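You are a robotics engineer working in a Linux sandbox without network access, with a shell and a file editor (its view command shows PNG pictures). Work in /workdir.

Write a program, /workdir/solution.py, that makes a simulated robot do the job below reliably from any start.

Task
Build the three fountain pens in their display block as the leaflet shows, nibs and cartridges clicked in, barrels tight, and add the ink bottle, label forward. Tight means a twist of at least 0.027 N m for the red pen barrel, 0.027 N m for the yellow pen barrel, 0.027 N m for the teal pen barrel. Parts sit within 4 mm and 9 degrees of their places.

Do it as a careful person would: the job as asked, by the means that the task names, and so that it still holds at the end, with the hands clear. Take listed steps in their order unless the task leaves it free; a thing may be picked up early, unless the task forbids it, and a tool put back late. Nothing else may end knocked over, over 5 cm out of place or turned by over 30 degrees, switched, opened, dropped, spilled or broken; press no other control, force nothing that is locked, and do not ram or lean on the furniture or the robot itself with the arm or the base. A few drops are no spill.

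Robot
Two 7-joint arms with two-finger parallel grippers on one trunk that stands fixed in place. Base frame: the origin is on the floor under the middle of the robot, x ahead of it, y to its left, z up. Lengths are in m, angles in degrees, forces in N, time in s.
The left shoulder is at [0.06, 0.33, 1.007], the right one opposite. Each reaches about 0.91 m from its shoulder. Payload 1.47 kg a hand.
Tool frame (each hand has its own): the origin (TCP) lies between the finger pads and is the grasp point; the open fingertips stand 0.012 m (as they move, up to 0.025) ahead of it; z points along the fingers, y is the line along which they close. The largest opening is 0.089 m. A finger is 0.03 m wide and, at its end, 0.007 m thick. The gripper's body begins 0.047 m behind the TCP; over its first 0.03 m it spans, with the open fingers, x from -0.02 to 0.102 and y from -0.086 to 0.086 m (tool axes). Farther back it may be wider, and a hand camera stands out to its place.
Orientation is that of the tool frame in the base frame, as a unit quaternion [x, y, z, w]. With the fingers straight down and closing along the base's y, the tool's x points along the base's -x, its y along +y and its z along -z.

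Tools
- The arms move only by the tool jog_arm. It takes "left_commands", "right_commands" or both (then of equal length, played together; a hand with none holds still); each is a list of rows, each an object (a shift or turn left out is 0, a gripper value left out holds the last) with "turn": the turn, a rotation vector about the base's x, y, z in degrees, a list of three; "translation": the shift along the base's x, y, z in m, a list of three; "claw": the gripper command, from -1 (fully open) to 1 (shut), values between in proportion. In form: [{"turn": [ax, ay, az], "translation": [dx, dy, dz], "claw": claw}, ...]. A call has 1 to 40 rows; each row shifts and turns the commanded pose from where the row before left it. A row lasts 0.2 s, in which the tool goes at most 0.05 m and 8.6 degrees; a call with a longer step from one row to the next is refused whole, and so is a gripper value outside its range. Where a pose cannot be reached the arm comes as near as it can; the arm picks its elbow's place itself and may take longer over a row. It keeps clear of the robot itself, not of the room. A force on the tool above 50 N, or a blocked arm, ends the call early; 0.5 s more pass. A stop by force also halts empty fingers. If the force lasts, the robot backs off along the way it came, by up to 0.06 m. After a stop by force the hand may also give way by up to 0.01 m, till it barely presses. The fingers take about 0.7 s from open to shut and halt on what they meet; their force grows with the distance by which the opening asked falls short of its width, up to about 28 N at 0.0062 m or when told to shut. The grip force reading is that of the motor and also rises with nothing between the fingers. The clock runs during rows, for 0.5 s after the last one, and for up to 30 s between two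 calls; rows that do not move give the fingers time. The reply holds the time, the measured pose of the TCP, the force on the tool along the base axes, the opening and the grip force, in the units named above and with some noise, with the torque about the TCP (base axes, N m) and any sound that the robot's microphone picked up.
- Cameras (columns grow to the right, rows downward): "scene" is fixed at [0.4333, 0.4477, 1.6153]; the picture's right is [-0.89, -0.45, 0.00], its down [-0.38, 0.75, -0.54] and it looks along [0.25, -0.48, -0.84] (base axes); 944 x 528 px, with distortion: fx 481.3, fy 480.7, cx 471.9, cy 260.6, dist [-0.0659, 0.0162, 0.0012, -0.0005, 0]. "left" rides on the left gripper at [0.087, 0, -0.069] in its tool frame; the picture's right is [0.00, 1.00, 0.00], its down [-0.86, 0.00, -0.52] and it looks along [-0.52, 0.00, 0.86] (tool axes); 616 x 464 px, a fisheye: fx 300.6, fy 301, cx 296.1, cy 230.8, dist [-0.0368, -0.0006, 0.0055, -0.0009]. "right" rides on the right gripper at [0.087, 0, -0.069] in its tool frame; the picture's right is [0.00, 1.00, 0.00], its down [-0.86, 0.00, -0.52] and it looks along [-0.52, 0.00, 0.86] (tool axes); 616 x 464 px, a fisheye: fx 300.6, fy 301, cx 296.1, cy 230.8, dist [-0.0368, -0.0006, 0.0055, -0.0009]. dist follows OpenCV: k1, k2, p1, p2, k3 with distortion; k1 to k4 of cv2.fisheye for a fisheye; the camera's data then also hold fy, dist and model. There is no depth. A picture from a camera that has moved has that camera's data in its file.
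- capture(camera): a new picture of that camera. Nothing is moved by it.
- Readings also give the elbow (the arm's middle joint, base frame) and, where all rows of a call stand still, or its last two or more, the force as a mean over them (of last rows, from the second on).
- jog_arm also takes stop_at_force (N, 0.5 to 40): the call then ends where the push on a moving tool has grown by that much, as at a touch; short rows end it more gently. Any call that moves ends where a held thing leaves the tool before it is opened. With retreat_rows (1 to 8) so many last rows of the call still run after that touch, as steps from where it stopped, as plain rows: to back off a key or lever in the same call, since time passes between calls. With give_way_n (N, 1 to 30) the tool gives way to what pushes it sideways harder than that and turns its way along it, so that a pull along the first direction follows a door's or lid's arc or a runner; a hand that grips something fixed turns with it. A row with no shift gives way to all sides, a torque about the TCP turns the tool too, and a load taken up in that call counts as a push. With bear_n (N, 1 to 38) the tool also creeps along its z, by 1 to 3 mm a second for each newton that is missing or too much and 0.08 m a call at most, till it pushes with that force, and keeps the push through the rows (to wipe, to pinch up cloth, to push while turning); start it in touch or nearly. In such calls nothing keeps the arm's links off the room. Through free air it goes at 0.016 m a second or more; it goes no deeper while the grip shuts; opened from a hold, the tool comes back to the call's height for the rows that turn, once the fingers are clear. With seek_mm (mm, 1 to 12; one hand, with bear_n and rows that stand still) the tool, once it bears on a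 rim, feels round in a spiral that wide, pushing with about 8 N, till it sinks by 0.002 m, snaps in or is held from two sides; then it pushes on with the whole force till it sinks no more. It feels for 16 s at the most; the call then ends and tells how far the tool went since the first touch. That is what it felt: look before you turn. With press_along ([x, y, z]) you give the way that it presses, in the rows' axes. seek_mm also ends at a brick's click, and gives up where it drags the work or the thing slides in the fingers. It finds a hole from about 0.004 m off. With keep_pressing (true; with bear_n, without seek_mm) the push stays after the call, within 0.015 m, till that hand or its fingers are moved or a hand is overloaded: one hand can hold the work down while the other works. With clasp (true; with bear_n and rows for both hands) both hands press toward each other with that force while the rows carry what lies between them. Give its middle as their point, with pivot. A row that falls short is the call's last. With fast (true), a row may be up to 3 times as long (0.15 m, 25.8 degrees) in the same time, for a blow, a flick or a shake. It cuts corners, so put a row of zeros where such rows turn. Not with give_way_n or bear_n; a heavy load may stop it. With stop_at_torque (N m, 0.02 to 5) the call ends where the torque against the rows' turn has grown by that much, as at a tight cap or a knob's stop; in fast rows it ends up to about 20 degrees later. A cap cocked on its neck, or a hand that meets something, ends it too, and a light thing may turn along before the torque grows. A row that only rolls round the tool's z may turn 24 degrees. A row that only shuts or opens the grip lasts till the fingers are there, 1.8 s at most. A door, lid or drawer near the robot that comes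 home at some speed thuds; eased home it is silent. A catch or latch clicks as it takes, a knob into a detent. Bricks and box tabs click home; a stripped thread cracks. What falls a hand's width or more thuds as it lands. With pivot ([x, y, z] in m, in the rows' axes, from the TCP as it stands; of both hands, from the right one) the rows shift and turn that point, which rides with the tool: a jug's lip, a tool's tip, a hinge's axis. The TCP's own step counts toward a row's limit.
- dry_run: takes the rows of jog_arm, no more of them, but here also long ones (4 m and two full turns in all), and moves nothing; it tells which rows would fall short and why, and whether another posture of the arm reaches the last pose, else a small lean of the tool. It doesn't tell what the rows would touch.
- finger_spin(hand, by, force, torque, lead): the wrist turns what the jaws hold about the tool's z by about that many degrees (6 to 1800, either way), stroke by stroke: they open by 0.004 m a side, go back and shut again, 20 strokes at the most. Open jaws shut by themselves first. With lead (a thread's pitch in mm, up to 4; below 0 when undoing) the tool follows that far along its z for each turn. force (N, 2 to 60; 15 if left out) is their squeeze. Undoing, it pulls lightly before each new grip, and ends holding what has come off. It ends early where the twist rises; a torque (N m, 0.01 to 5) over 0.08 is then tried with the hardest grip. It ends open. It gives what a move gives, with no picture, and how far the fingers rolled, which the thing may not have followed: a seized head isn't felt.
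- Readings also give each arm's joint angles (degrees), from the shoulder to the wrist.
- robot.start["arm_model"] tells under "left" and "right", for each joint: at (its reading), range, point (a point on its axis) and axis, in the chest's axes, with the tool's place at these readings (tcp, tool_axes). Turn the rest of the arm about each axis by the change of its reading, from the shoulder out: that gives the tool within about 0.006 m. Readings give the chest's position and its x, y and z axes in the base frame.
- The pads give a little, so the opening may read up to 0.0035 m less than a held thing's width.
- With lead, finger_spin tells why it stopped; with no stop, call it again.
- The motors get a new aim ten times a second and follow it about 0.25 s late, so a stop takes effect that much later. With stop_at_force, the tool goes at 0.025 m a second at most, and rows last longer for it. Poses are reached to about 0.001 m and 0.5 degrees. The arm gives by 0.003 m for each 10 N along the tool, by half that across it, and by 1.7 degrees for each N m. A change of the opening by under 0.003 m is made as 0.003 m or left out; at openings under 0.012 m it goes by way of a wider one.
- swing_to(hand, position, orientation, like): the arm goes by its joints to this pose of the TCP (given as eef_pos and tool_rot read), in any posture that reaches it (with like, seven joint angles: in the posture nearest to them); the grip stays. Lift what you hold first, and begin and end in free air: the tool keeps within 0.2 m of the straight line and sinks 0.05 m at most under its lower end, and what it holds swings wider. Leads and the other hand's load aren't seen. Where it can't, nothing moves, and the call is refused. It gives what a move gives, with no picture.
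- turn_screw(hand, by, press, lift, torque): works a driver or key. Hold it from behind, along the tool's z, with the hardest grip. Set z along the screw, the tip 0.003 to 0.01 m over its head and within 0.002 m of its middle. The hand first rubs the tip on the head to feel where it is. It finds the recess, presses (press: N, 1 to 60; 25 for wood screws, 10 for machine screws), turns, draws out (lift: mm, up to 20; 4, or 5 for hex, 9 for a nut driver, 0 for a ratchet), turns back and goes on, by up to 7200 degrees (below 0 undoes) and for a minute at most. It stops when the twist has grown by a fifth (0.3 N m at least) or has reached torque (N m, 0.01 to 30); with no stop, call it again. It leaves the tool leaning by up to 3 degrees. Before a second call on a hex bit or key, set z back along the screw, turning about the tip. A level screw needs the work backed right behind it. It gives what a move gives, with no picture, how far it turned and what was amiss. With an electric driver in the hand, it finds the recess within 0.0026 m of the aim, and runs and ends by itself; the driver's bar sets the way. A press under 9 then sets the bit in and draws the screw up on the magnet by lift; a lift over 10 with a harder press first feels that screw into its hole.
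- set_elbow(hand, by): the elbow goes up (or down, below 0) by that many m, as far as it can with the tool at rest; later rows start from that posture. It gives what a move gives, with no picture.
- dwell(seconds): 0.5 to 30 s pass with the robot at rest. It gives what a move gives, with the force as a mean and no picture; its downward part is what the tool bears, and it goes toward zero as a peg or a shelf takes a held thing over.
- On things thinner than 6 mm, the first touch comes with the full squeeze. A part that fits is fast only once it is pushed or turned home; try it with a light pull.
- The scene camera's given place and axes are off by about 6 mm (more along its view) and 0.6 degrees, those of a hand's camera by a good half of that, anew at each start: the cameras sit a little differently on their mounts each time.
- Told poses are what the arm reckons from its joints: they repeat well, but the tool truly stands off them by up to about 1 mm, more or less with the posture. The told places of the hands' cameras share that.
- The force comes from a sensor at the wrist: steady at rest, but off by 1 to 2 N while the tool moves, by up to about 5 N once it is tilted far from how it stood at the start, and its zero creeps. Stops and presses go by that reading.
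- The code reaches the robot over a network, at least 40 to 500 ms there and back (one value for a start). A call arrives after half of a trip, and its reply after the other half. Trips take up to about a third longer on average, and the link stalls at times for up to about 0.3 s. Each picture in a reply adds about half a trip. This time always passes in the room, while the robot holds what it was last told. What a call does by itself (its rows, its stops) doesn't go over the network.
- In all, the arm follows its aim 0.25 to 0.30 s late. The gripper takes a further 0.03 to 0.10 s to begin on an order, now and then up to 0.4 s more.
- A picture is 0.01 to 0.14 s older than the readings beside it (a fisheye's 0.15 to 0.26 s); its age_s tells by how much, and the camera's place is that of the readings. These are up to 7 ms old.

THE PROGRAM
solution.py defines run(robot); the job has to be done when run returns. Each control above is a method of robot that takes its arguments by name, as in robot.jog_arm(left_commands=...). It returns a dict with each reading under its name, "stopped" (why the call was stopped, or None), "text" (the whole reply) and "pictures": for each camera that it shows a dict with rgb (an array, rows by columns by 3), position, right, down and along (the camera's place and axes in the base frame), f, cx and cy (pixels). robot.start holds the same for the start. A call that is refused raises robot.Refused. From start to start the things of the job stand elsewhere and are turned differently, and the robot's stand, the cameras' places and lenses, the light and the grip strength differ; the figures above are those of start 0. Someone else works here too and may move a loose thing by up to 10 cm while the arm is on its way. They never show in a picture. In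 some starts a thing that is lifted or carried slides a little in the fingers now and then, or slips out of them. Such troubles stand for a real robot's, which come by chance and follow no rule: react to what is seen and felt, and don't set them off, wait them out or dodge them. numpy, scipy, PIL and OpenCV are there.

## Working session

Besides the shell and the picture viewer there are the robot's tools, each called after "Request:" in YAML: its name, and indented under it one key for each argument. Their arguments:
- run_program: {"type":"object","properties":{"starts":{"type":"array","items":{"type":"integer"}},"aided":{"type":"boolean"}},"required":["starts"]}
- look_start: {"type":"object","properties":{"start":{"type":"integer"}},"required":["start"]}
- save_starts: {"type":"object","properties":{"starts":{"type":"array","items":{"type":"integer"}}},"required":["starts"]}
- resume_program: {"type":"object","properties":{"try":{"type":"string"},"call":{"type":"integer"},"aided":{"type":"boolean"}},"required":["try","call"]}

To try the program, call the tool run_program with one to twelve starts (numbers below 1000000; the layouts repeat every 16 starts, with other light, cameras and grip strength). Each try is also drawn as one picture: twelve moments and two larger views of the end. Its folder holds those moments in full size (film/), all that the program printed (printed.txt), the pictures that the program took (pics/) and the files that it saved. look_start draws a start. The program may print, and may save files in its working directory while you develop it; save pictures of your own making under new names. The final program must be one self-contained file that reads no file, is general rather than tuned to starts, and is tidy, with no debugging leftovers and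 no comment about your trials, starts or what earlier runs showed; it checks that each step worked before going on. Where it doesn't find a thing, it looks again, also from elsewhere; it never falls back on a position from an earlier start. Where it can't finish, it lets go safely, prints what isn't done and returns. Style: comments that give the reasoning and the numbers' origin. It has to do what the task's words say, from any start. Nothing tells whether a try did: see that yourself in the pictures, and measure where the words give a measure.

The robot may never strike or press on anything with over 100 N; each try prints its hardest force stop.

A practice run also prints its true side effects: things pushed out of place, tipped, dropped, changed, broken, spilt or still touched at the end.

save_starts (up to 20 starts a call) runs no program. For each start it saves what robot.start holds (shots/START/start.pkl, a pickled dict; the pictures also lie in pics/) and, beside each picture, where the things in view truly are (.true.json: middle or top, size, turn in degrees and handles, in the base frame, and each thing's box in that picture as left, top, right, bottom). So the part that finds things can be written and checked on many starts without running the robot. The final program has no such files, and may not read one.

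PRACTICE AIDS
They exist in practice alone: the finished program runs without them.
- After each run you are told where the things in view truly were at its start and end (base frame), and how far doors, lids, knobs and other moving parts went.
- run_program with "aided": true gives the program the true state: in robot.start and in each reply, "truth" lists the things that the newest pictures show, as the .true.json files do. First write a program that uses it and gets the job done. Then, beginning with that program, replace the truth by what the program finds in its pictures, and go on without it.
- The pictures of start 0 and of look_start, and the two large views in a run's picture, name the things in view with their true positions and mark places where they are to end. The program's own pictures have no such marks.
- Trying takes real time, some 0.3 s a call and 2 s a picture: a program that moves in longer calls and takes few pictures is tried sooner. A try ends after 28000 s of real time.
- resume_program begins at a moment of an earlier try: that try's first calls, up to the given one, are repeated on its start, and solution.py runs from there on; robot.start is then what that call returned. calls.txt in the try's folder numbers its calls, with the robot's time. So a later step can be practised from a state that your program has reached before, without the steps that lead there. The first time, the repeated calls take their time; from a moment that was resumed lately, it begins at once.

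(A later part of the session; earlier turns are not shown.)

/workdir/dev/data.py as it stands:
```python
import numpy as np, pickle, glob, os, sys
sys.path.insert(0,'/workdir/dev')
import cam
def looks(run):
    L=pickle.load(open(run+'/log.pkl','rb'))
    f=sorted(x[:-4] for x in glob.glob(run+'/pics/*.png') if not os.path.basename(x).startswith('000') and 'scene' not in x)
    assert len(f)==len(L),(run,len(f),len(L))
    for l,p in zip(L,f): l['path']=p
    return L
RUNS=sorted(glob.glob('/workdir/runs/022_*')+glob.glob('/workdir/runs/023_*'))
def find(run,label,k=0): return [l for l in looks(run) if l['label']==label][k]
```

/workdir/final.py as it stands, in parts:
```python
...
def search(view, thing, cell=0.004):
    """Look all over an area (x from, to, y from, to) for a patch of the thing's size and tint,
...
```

View /tmp/m.png

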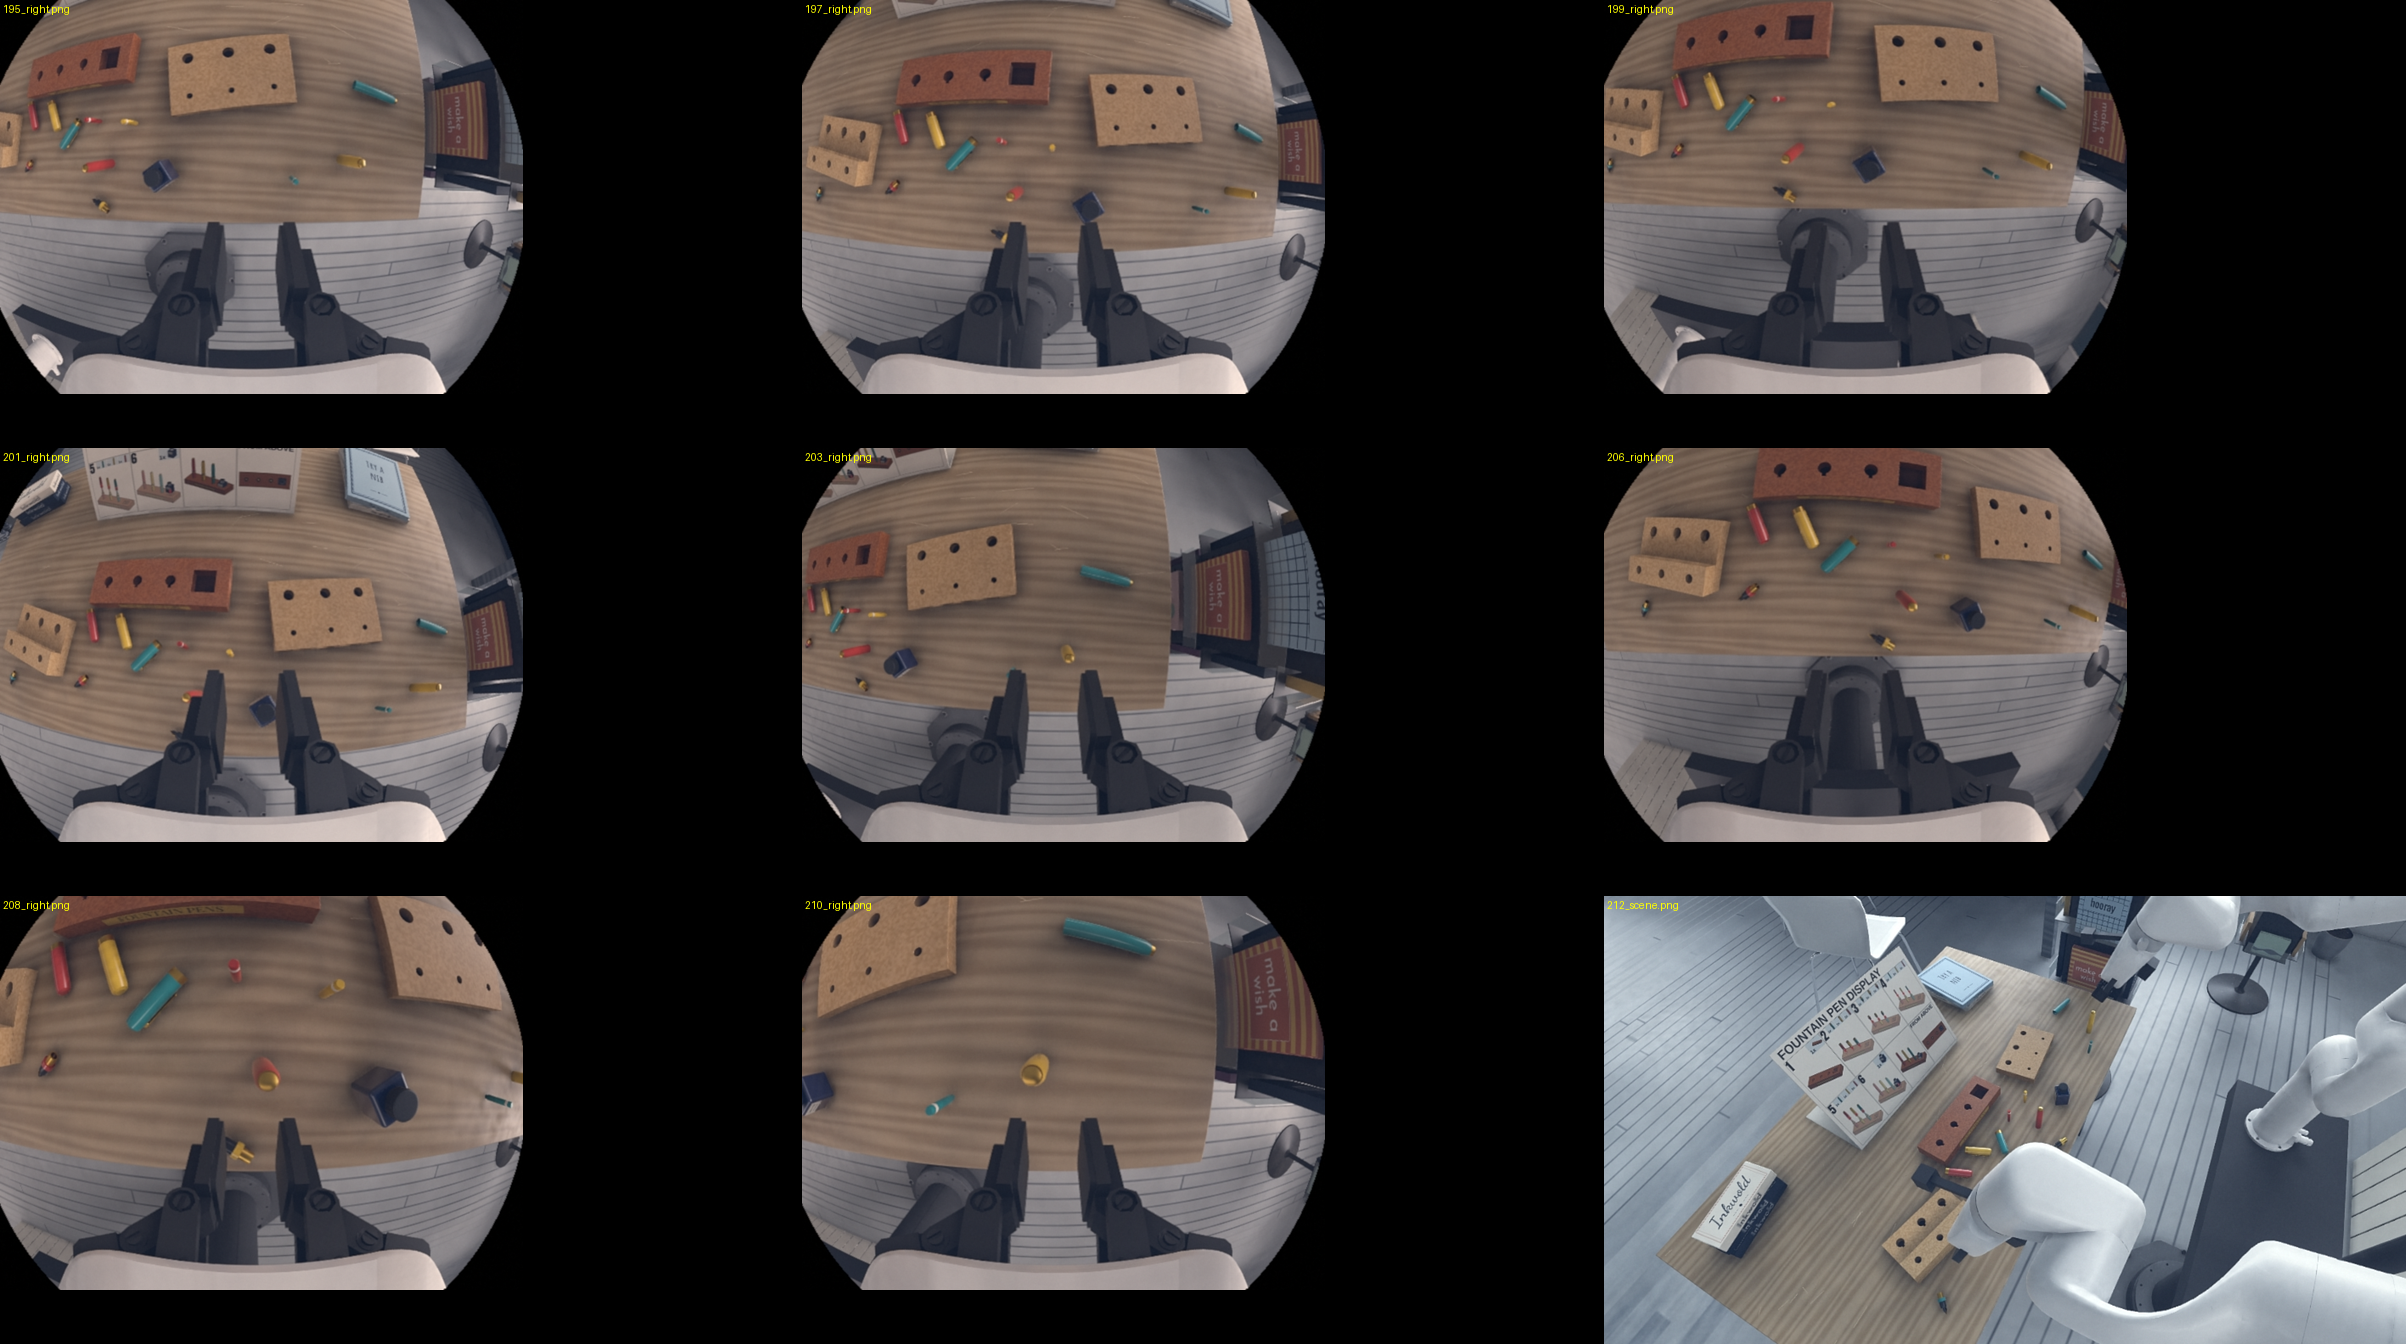

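```bash
cd /workdir; python3 - <<E
from PIL import Image
a=Image.open('runs/038_start0/pics/189_left.png').convert('RGB').crop((40,0,560,300)).resize((1560,900),Image.LANCZOS)
b=Image.open('runs/038_start0/pics/192_left.png').convert('RGB').crop((300,0,616,300)).resize((948,900),Image.LANCZOS)
M=Image.new('RGB',(2508,900));M.paste(a,(0,0));M.paste(b,(1560,0));M.resize((2000,718),Image.LANCZOS).save('/tmp/m.png')
E
ls pics | head -30
```

```text
m.png
m1.png
s.png
z.png
```

View /tmp/m.png

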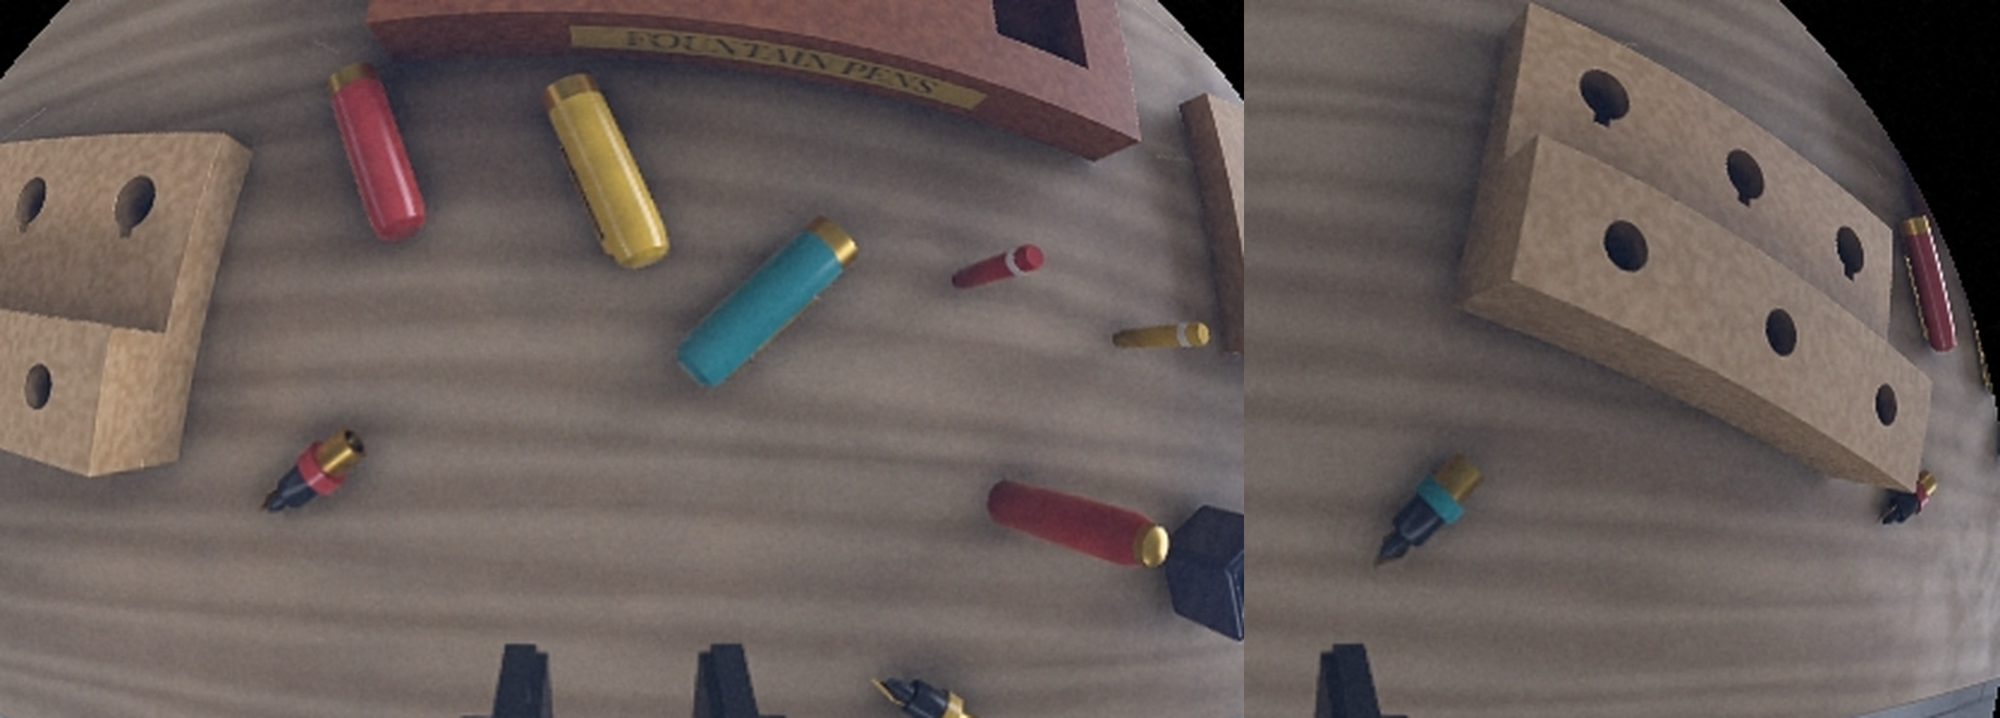

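```bash
cd /workdir; ls runs | head -40 | tr '\n' ' '; python3 - <<E
from PIL import Image
for f in ('m','m1','s','z'): print(f,Image.open('pics/%s.png'%f).size)
E
grep -n -i "leaflet" dev/exp*.py dev/t*.py | head
```

```text
002_start0 003_start12 004_start12 005_start12 006_start12 007_start12 008_start12 009_start12 010_start12 011_start12 012_start12 013_start1 014_start1 015_start1 015_start5 016_start1 017_start1 018_start1 019_start1 020_start1 021_start1 022_start14 022_start2 022_start3 022_start6 023_start10 023_start11 023_start13 023_start15 023_start16 023_start21 023_start22 023_start28 023_start4 023_start7 023_start8 023_start9 024_start32 024_start37 024_start38 m (1232, 928)
m1 (1876, 924)
s (944, 528)
z (1320, 810)
```

View /workdir/pics/z.png

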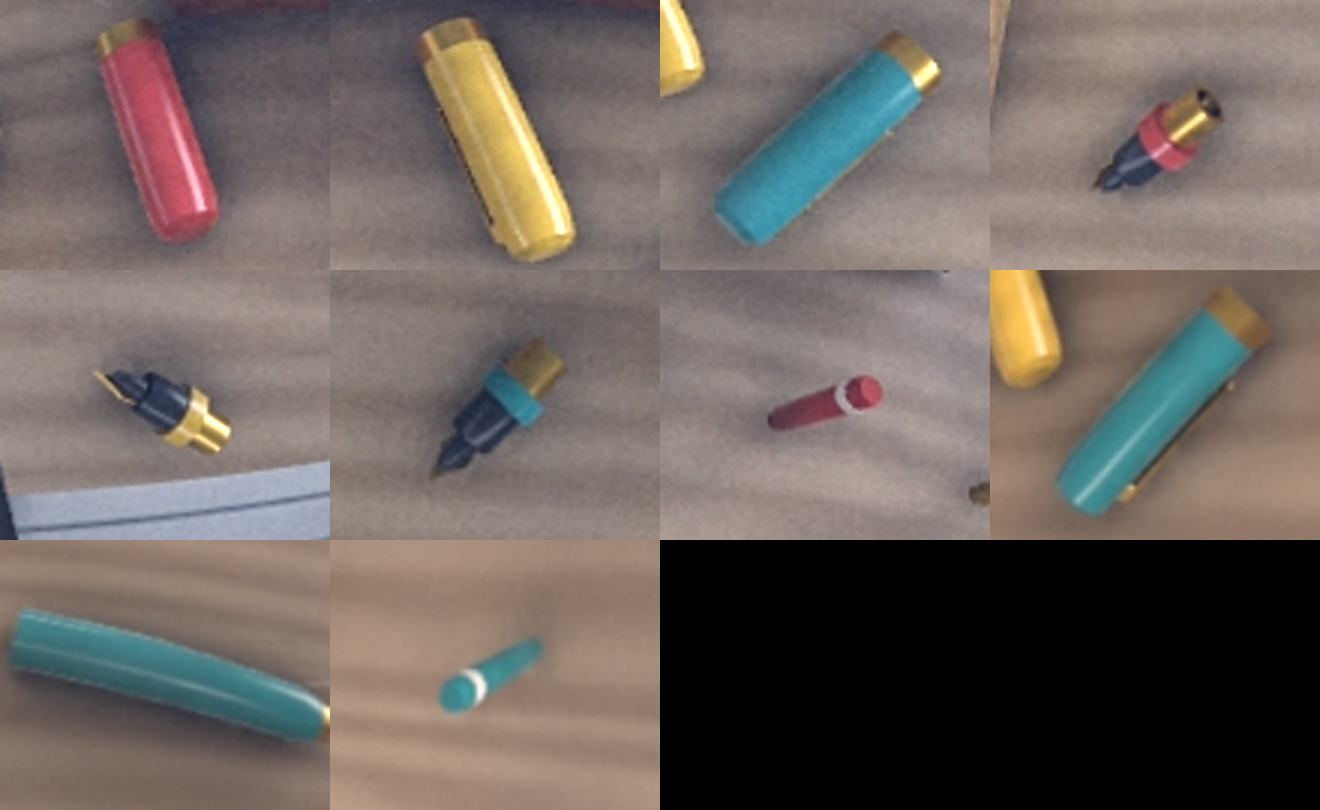

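View /workdir/pics/m1.png

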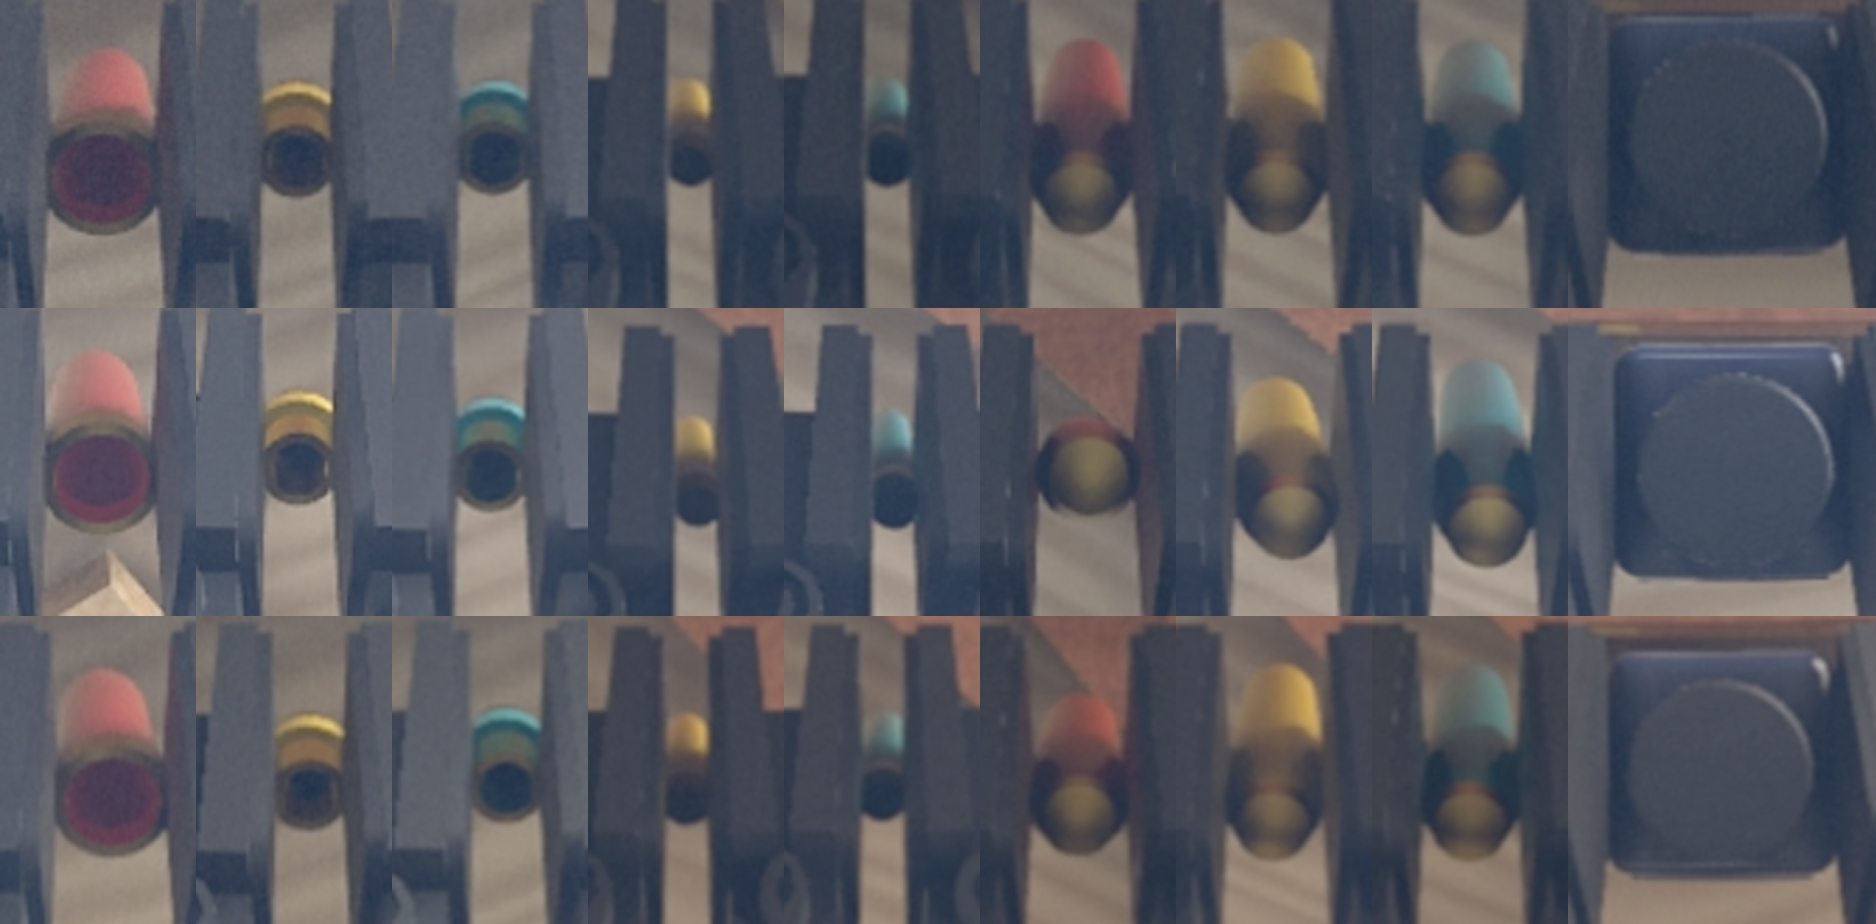

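```bash
cd /workdir; ls runs/002_start0/pics runs/003_start12/pics | head -40; python3 - <<E
from PIL import Image
Image.open('runs/038_start0/pics/212_scene.png').convert('RGB').crop((180,50,440,310)).rotate(-48,Image.BICUBIC,expand=True).resize((1400,1400),Image.LANCZOS).crop((100,250,1300,1100)).save('/tmp/m.png')
E
```

```text
runs/002_start0/pics:
000_left.json
000_left.png
000_right.json
000_right.png
000_scene.json
000_scene.png
002_left.json
002_left.png
005_left.json
005_left.png
007_left.json
007_left.png
009_left.json
009_left.png
012_left.json
012_left.png
014_left.json
014_left.png
016_left.json
016_left.png
020_right.json
020_right.png
023_right.json
023_right.png
025_right.json
025_right.png
027_right.json
027_right.png
030_right.json
030_right.png
031_scene.json
031_scene.png

runs/003_start12/pics:
000_left.json
000_left.png
000_right.json
000_right.png
000_scene.json
```

View /tmp/m.png

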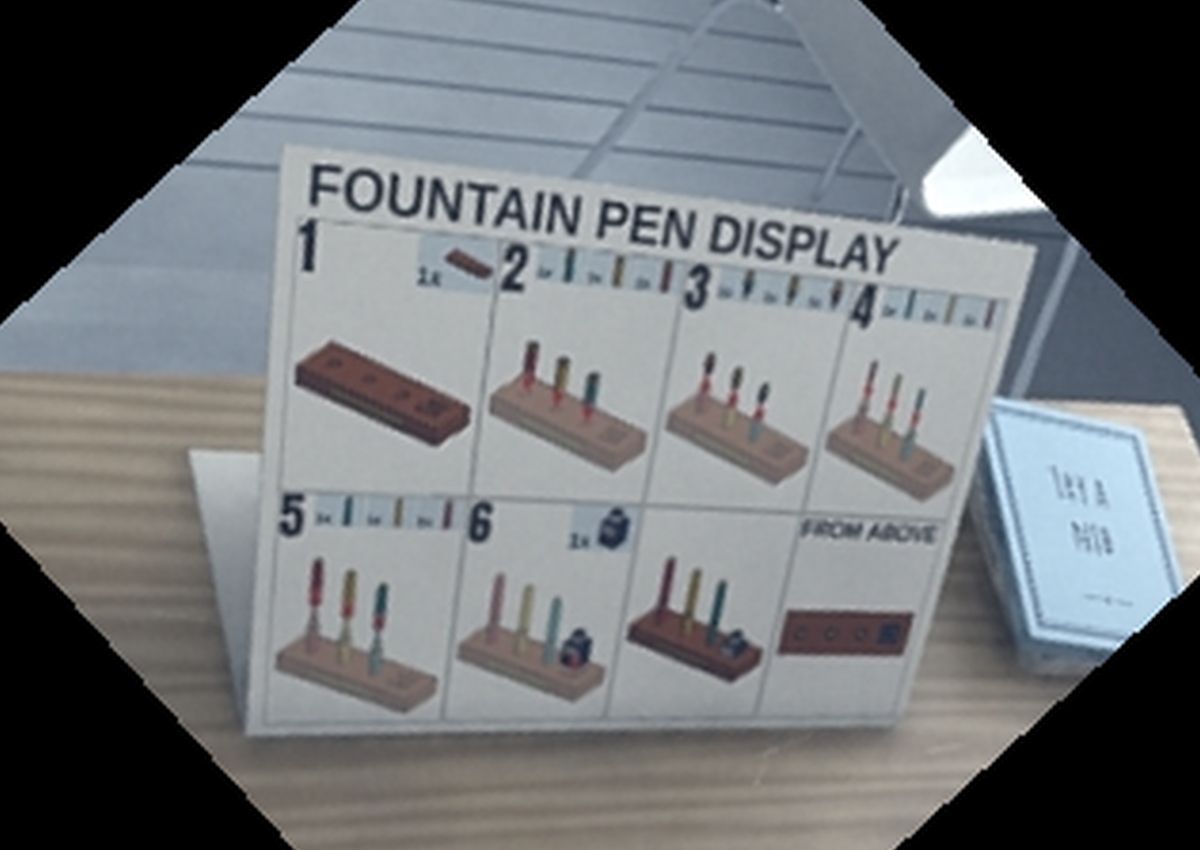

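```bash
cd /workdir; python3 - <<E
import re
for l in open('runs/037_start65/log.txt'):
    m=re.search(r'^(\S*) ([lr]) ([\d.]+) p (\[.*?\]).* q (\[.*?\])',l)
    if m and m[2]=='r' and float(m[3])<330 : print(m[1][-22:],m[3],m[4],m[5])
    elif l.startswith(('=====','NOTE')): print(l.strip()[:250])
E
grep -h REFUSED runs/03[2-7]*/log.txt | cut -c1-220 | sort | uniq -c
```

```text
===== rack of caps and nibs survey
===== rack of barrels and cartridges survey
survey/find 32.3 [ 0.555  -0.2999  0.995 ] [  4 -10   0 125  -2  45   5]
survey/find 33.4 [ 0.555 -0.3    0.995] [  4 -10   0 125  -2  45   5]
survey/stand_off 36.8 [ 0.7227 -0.0388  0.9301] [17 35  9 79 -8 41  4]
survey/stand_off 39.5 [0.6955 0.0589 0.8596] [ 46  45 -14  76 -26  39  67]
survey/stand_off 41.3 [ 0.6927 -0.0536  0.8601] [ 19  30  -1 110 -41  -7  37]
survey/stand_off 43.1 [ 0.7575 -0.1323  0.86  ] [-31  61  62  82 -34  39 -34]
olours/sight/stand_off 46.3 [ 0.5642 -0.2662  0.8594] [ 28   2 -16 150  17 -13 -11]
===== teal cap add_part
m_for/take_arm/go_home 51.2 [ 0.5547 -0.2993  0.9952] [ 82 -31 -67 123 -41  55  32]
===== yellow cap add_part
===== red cap add_part
===== teal nib add_part
===== yellow nib add_part
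===== red nib add_part
===== red cartridge add_part
add_part/release 256.9 [ 0.5547 -0.2996  0.9951] [ 81 -30 -67 123 -40  55  32]
d_part/sight/stand_off 259.3 [ 0.5882 -0.3165  0.8504] [ 108  -20 -111  134  -66   14   50]
add_part/pick 261.3 [ 0.6711 -0.3159  0.7987] [ 131  -39 -130  115  -79   21   56]
add_part/pick/feel 263.3 [ 0.6705 -0.3151  0.7732] [ 133  -42 -133  114  -85   20   60]
add_part/pick 264.5 [ 0.6703 -0.3151  0.7732] [ 133  -42 -133  114  -85   20   60]
add_part 265.7 [ 0.6712 -0.3151  0.8031] [ 130  -40 -128  115  -78   22   55]
insert/sight/stand_off 269.6 [0.6975 0.0366 0.8648] [ 169  -56 -121   84  -69   42   36]
add_part/insert 271.3 [0.7478 0.0639 0.8657] [175 -82 -91  61 -98  66  30]
add_part/insert 272.3 [0.748  0.0634 0.8656] [175 -82 -91  61 -98  66  29]
NOTE UNFINISHED red cartridge add_part the right hand fell short
t_back/sight/stand_off 273.1 [0.7481 0.063  0.8767] [176 -82 -90  60 -97  66  29]
t_back/sight/stand_off 274.1 [0.748  0.0628 0.8763] [175 -82 -90  61 -97  66  29]
ack/sight/find/go_home 275.1 [0.7484 0.0613 0.8857] [176 -81 -90  60 -96  67  29]
ack/sight/find/go_home 276.1 [0.7484 0.0616 0.886 ] [176 -81 -90  60 -96  67  29]
NOTE UNFINISHED red cartridge add_part the right hand fell short
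rt/put_back/sight/find 281.1 [ 0.5549 -0.2997  0.9953] [  4 -10   0 125  -2  45   5]
t_back/sight/stand_off 283.7 [ 0.591  -0.3179  0.8413] [  3   8  -1 140   2   1  -2]
add_part/put_back 285.6 [ 0.6701 -0.3161  0.7959] [  2  26   0 123   2   0  -2]
art/put_back/peck/feel 287.4 [ 0.6703 -0.3162  0.7732] [  2  29   0 123   2  -3  -2]
release 289.5 [ 0.6703 -0.3161  0.7733] [  2  29   0 123   2  -3  -2]
go_home 292.5 [ 0.5556 -0.2996  0.9956] [  4 -10   0 125  -2  45   6]
d_part/sight/stand_off 294.7 [ 0.5876 -0.3182  0.8503] [  3   6  -2 141   1   1  -1]
add_part/pick 296.8 [ 0.6714 -0.3143  0.7993] [  2  25   0 124   2  -1  -2]
add_part/pick/feel 298.8 [ 0.6707 -0.3158  0.7729] [  2  29   0 123   2  -5  -2]
add_part/pick 299.9 [ 0.6707 -0.3158  0.7729] [  2  29   0 123   2  -5  -2]
add_part 301.1 [ 0.6707 -0.3154  0.8025] [  2  25   0 124   2  -1  -2]
insert/sight/stand_off 305.1 [0.6986 0.0357 0.8649] [24 38  7 89 -8 21  6]
add_part/insert 306.7 [0.7745 0.0759 0.8644] [26 60  7 51 -8 38  3]
_part/insert/peck/feel 308.2 [0.775  0.076  0.8567] [26 60  7 51 -8 37  3]
add_part/insert/peck 309.4 [0.7741 0.0763 0.8626] [26 60  7 51 -8 38  3]
_part/insert/peck/feel 310.8 [0.7748 0.0766 0.8568] [26 60  7 51 -8 37  3]
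add_part/insert/peck 312.0 [0.7745 0.0752 0.8622] [26 60  7 51 -8 37  3]
_part/insert/peck/feel 313.5 [0.7751 0.0752 0.857 ] [26 60  7 51 -8 37  3]
add_part/insert/peck 314.7 [0.7767 0.077  0.8625] [26 61  7 49 -8 38  3]
_part/insert/peck/feel 316.1 [0.7764 0.0776 0.857 ] [26 61  7 50 -8 38  3]
add_part/insert/peck 317.3 [0.773  0.0758 0.8616] [26 59  7 52 -8 37  3]
_part/insert/peck/feel 318.8 [0.7739 0.0763 0.8569] [26 60  7 52 -8 37  3]
add_part/insert/peck 320.0 [0.776  0.076  0.8621] [26 60  7 50 -8 38  3]
_part/insert/peck/feel 321.4 [0.7766 0.076  0.8569] [26 61  7 50 -8 38  3]
add_part/insert/peck 322.9 [0.7747 0.0779 0.8626] [26 60  7 50 -8 38  3]
_part/insert/peck/feel 324.3 [0.7749 0.0787 0.857 ] [26 61  7 50 -8 37  3]
add_part/insert/peck 325.5 [0.7735 0.0747 0.8618] [26 59  7 52 -8 37  3]
_part/insert/peck/feel 326.9 [0.7738 0.0747 0.8571] [26 60  7 52 -8 36  3]
add_part/insert/peck 328.1 [0.7757 0.0736 0.8621] [26 60  7 51 -8 37  3]
_part/insert/peck/feel 329.6 [0.7762 0.074  0.857 ] [26 60  7 51 -8 37  3]
===== yellow cartridge add_part
===== teal cartridge add_part
===== red barrel add_part
===== red barrel tighten
===== yellow barrel add_part
===== yellow barrel tighten
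===== teal barrel add_part
===== teal barrel tighten
===== ink bottle add_bottle
===== last look inspect
      2 NOTE REFUSED swing_to it found no way there; nothing moved
```

```bash
cd /workdir; grep -H -B2 -A2 REFUSED runs/0[23]*/log.txt | cut -c1-260 | head -40; for r in runs/037_start69 runs/037_start70 runs/032_start49 runs/037_start67; do echo $r; grep -h -B2 "held thing left" $r/log.txt | grep -v NOTE | cut -c1-170; done; cat runs/039_start70/t.txt
```

```text
runs/032_start49/log.txt-add_bottle/pick r 985.7 p [ 0.5973 -0.1057  0.7662] foot 0.7662 e [-0.3 -0.1  0.2] F [0.0, 0.8, 0.0] M [-0.09, -0.03, -0.03] g 0.0348 28.1 q [-152  -27  176  131    9  -13   -3]  
runs/032_start49/log.txt-add_bottle/go_home r 989.1 p [ 0.5548 -0.3002  0.995 ] foot 0.9689 e [-0.2 -0.2  0. ] F [0.4, 0.6, -0.2] M [-0.08, 0.07, -0.02] g 0.0348 27.7 q [-135   12  141  124  -13   46   13]  
runs/032_start49/log.txt:NOTE REFUSED swing_to it found no way there; nothing moved
runs/032_start49/log.txt-add_bottle/sight/stand_off r 992.5 p [ 0.7229 -0.1092  0.8499] foot 0.8237 e [ 0.2  0.  -0.1] F [-0.1, 0.8, -0.6] M [-0.12, -0.02, -0.06] g 0.0348 28.0 q [-141  -34  159  103   22   11   -8]  
runs/032_start49/log.txt-  SEARCH Block [ 0.789  -0.0075 11.7348] 0.68
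--
runs/032_start61/log.txt-add_bottle/pick r 976.7 p [ 0.5774 -0.0981  0.7663] foot 0.7663 e [0.2 0.  0.3] F [0.1, -0.6, 1.1] M [0.03, 0.07, 0.04] g 0.0348 27.1 q [-128  -28  154  134    1  -13   20]  
runs/032_start61/log.txt-add_bottle/go_home r 980.7 p [ 0.5549 -0.2995  0.9948] foot 0.9685 e [-0.1  0.5 -0.2] F [0.3, 0.1, 0.2] M [0.02, 0.09, 0.01] g 0.0348 26.3 q [-103   25  115  123  -33   52   28]  
runs/032_start61/log.txt:NOTE REFUSED swing_to it found no way there; nothing moved
runs/032_start61/log.txt-add_bottle/sight/stand_off r 984.6 p [ 0.6311 -0.1081  0.8495] foot 0.8232 e [-0.4 -0.3 -0.5] F [0.1, 0.2, 0.2] M [-0.02, 0.09, -0.03] g 0.0348 27.2 q [-114  -26  138  123   23    6    5]  
runs/032_start61/log.txt-  SEARCH Block [ 0.7116 -0.0153  4.5554] 0.62
runs/037_start69
add_part/pick r 306.1 p [ 0.6969 -0.294   0.7732] foot 0.7732 e [-0.2  0.3  0.2] F [-0.1, 0.3, 0.1] M [-0.02, -0.01, -0.02] g 0.0071 28.6 q [ 14  33  -7 114  39   1 -33] 
add_part r 307.4 p [ 0.6972 -0.2947  0.8037] foot 0.7755 e [ 0.1 -0.5  0.7] F [-0.1, 0.2, -0.1] M [-0.02, -0.01, -0.02] g 0.0071 27.6 q [ 20  30 -14 115  39   5 -32]  
add_part/insert/sight/stand_off r 310.6 p [ 0.7167 -0.0361  0.9028] foot 0.8746 e [ -2.6 -32.6  37.6] F [0.2, 0.2, -0.1] M [-0.02, 0.03, 0.0] g 0.0 21.6 q [ 42  34 -21  9
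yellow cartridge: stopped in row 13 (right hand): the held thing left the tool; the commanded pose is now the measured one
--
add_part/pick r 354.9 p [ 0.7141 -0.237   0.7722] foot 0.7722 e [ 0.1 -0.5 -0.8] F [0.2, 0.2, 0.1] M [-0.01, 0.01, -0.02] g 0.0071 27.6 q [ 26  38 -16 107  41   9 -32]  
add_part r 356.1 p [ 0.7133 -0.237   0.8028] foot 0.7756 e [-0.7 -0.4 -0.2] F [0.3, 0.2, -0.2] M [-0.01, 0.03, -0.02] g 0.0071 27.9 q [ 29  34 -20 108  38  12 -28]  
add_part/insert/sight/stand_off r 358.7 p [ 0.7097 -0.0584  0.9024] foot 0.8752 e [ 1.  -2.5 38.2] F [0.5, -0.6, 0.1] M [0.05, 0.06, 0.02] g 0.0 22.8 q [ 46  33 -28  94  
teal cartridge: stopped in row 11 (right hand): the held thing left the tool; the commanded pose is now the measured one
runs/037_start70
add_part/insert/seat_cap/peck l 360.4 p [0.7774 0.0089 0.8306] foot 0.7772 e [-0.   0.7 -0.3] F [-0.7, -0.2, -0.9] M [0.01, -0.15, 0.03] g 0.016 27.5 q [ 19  53   8  68 -
add_part/insert/seat_cap/peck/feel l 362.2 p [0.777  0.0076 0.8258] foot 0.7724 e [-0.4 -0.8 20.4] F [-0.4, -1.1, 0.2] M [0.02, -0.07, 0.04] g 0.0157 28.0 q [ 19  53   8 
add_part/insert/seat_cap/peck l 363.6 p [0.7765 0.006  0.8308] foot 0.7774 e [-0.3  2.   0. ] F [-0.7, -0.2, -0.5] M [0.02, -0.13, 0.03] g 0.0 23.2 q [ 19  53   8  68 -10
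yellow cap: stopped in row 3 (left hand): the held thing left the tool; the commanded pose is now the measured one
runs/032_start49
  SEARCH Block [ 0.7901 -0.0072 12.1754] 0.98
  LOC 31 Block True [ 0.7901 -0.0072 12.1754] err [-0.9  1.8  0.2]
add_part/insert/sight/stand_off r 483.7 p [0.6989 0.0369 0.903 ] foot 0.8757 e [ 1.1 -0.8 38.7] F [0.0, 0.5, 0.1] M [-0.07, -0.03, -0.01] g 0.0 22.6 q [  2  41  37  85 -4
red cartridge: stopped in row 4 (right hand): the held thing left the tool; the commanded pose is now the measured one
runs/037_start67
add_part/insert/seat_cap/peck l 179.7 p [0.7249 0.0327 0.8246] foot 0.7783 e [ 0.5 -0.3  1.3] F [-0.7, -0.2, -0.7] M [0.0, -0.13, 0.01] g 0.0167 27.6 q [30 41 -7 90 11 19
add_part/insert/seat_cap/peck/feel l 181.4 p [0.7248 0.0319 0.8144] foot 0.7681 e [ 0.3 -1.1 16.1] F [-0.1, -0.9, 0.0] M [-0.06, -0.21, 0.01] g 0.0167 28.5 q [29 42 -6 91
add_part/insert/seat_cap/peck l 182.7 p [0.7279 0.0321 0.8228] foot 0.7765 e [ 0.3  0.3 -0.5] F [-0.6, 0.1, -0.6] M [-0.04, -0.12, 0.0] g 0.0 22.6 q [30 42 -7 89 10 20 -7
yellow cap: stopped in row 3 (left hand): the held thing left the tool; the commanded pose is now the measured one
t 0.7668 F[-0.6  0.  -0.5] -> 0.750 t0
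t 0.7586 F[-0.5 -0.2 -0.2] -> 0.750 t0
t 0.7583 F[-0.2  0.  -0.3] -> 0.750 t0
t 0.7586 F[-0.8 -0.2 -0.3] -> 0.750 t0
t 0.7521 F[-0.3 -0.4 -0.7] -> 0.750 t0
t 0.7522 F[-0.2 -0.3 -1. ] -> 0.750 t0
t 0.7579 F[-0.3  1.9 -0.4] -> 0.750 t0
t 0.7518 F[-0.5 -0.3 -0.8] -> 0.750 t0
t 0.7649 F[-0.5 -0.4 -0.9] -> 0.750 t0
y 0.7670 F[ 0.   0.2 -0.6] -> 0.750 t0
y 0.7593 F[-0.3 -0.3  0.1] -> 0.750 t0
y 0.7524 F[-0.4 -0.4 -1. ] -> 0.750 t0
y 0.7577 F[ 0.4 -1.  -1. ] -> 0.750 t0
y 0.7523 F[-0.6 -0.6 -0.8] -> 0.750 t0
y 0.7585 F[-0.4 -0.3 -0.4] -> 0.750 t0
y 0.7520 F[-0.3 -0.3 -0.7] -> 0.750 t0
y 0.7527 F[-0.2 -0.2 -0.6] -> 0.750 t0
y 0.7584 F[-0.4 -0.1 -0.5] -> 0.750 t0
r 0.7577 F[-0.4 -0.3 -0.2] -> 0.750 t0
r 0.7676 F[-0.9 -0.5 -0.9] -> 0.750 t0
r 0.7521 F[-0.4 -0.4 -0.6] -> 0.750 t0
r 0.7520 F[-0.9 -0.6 -0.5] -> 0.750 t0
r 0.7666 F[-0.5 -0.2 -0.8] -> 0.750 t0
r 0.7517 F[-0.3  0.  -0.7] -> 0.750 t0
r 0.7519 F[-0.7 -0.2 -0.5] -> 0.750 t0
r 0.7521 F[-0.6 -0.1 -0.8] -> 0.750 t0
r 0.7582 F[-0.8  0.   0.2] -> 0.750 t0
```

```bash
cd /workdir; cat dev/cam.py dev/vt.py; ls runs/032_start51/pics | head -5; ls runs/037_start65/pics/*.png | wc -l; ls runs/023_start10/pics/*.png | wc -l; df -h /workdir | tail -1
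```

```text
import numpy as np, json, cv2
from PIL import Image
def load(path):
    j=json.load(open(path+'.json')); j['rgb']=np.array(Image.open(path+'.png').convert('RGB'))
    for k in ('position','right','down','along','dist'): j[k]=np.array(j[k],float)
    return j
def proj(c,P):
    R=np.array([c['right'],c['down'],c['along']]); q=(np.asarray(P)-c['position'])@R.T
    k=c['dist']
    if c['model']=='fisheye':
        r=np.hypot(q[...,0],q[...,1])+1e-12; t=np.arctan2(r,q[...,2]); t2=t*t
        td=t*(1+t2*(k[0]+t2*(k[1]+t2*(k[2]+t2*k[3]))))
        x=q[...,0]/r*td;y=q[...,1]/r*td
    else:
        a=q[...,0]/q[...,2];b=q[...,1]/q[...,2];r2=a*a+b*b;s=1+r2*(k[0]+r2*(k[1]+r2*k[4]))
        x=a*s+2*k[2]*a*b+k[3]*(r2+2*a*a);y=b*s+k[2]*(r2+2*b*b)+2*k[3]*a*b
    return np.stack([c['f']*x+c['cx'],c['fy']*y+c['cy']],-1)
def plane(c,o,u,v,ur,vr,res):
    U,V=np.meshgrid(np.arange(ur[0],ur[1],res),np.arange(vr[0],vr[1],res))
    P=np.array(o)+U[...,None]*np.array(u)+V[...,None]*np.array(v)
    m=proj(c,P).astype(np.float32)
    return cv2.remap(c['rgb'],m[...,0],m[...,1],cv2.INTER_CUBIC)
def grid(im,ur,vr,res,step=0.01):
    im=im.copy()
    for u in np.arange(np.ceil(ur[0]/step)*step,ur[1],step):
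        x=int(round((u-ur[0])/res)); cv2.line(im,(x,0),(x,8),(0,255,0)); cv2.putText(im,str(int(round(u*1000))),(x-8,20),0,0.35,(0,255,0))
        for v in np.arange(np.ceil(vr[0]/step)*step,vr[1],step):
            y=int(round((v-vr[0])/res)); cv2.circle(im,(x,y),1,(0,255,0),-1)
    for v in np.arange(np.ceil(vr[0]/step)*step,vr[1],step):
        y=int(round((v-vr[0])/res)); cv2.putText(im,str(int(round(v*1000))),(0,y+4),0,0.35,(0,255,0))
    return im
import sys;sys.path.insert(0,'/workdir/dev')
from data import *
exec(open('/workdir/src/a_head.py').read()+open('/workdir/src/b_vision.py').read())
np.set_printoptions(precision=2,suppress=True,linewidth=170)
def view(l,mount=None): return View(cam.load(l['path']),l['gap'],np.zeros(6) if mount is None else mount)
def tp(t): return np.array([*t['centre'][:2],t['yaw']+90])
def err(p,t): return (p-tp(t))*[1000,1000,1]
def draw(v,thing,pose,S=2):
    im=cv2.resize(v.lens['rgb'],None,fx=S,fy=S,interpolation=cv2.INTER_CUBIC)
    pl,px,n,w,_=find_edges(v,thing,pose,0.0015)
    for a,b,k in zip(v.pixels(placed(pose,pl)),px,w):
        cv2.circle(im,tuple(((a+0.5)*S-0.5).round().astype(int)),1,(0,255,0) if k>0.4 else (0,0,255),-1)
        if k>0.4: im[int(round((b[1]+0.5)*S-0.5)),int(round((b[0]+0.5)*S-0.5))]=(255,0,255)
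    return im
000_left.json
000_left.png
000_right.json
000_right.png
000_scene.json
55
70
/dev/vda        252G  3.0G   79G   4% /
```

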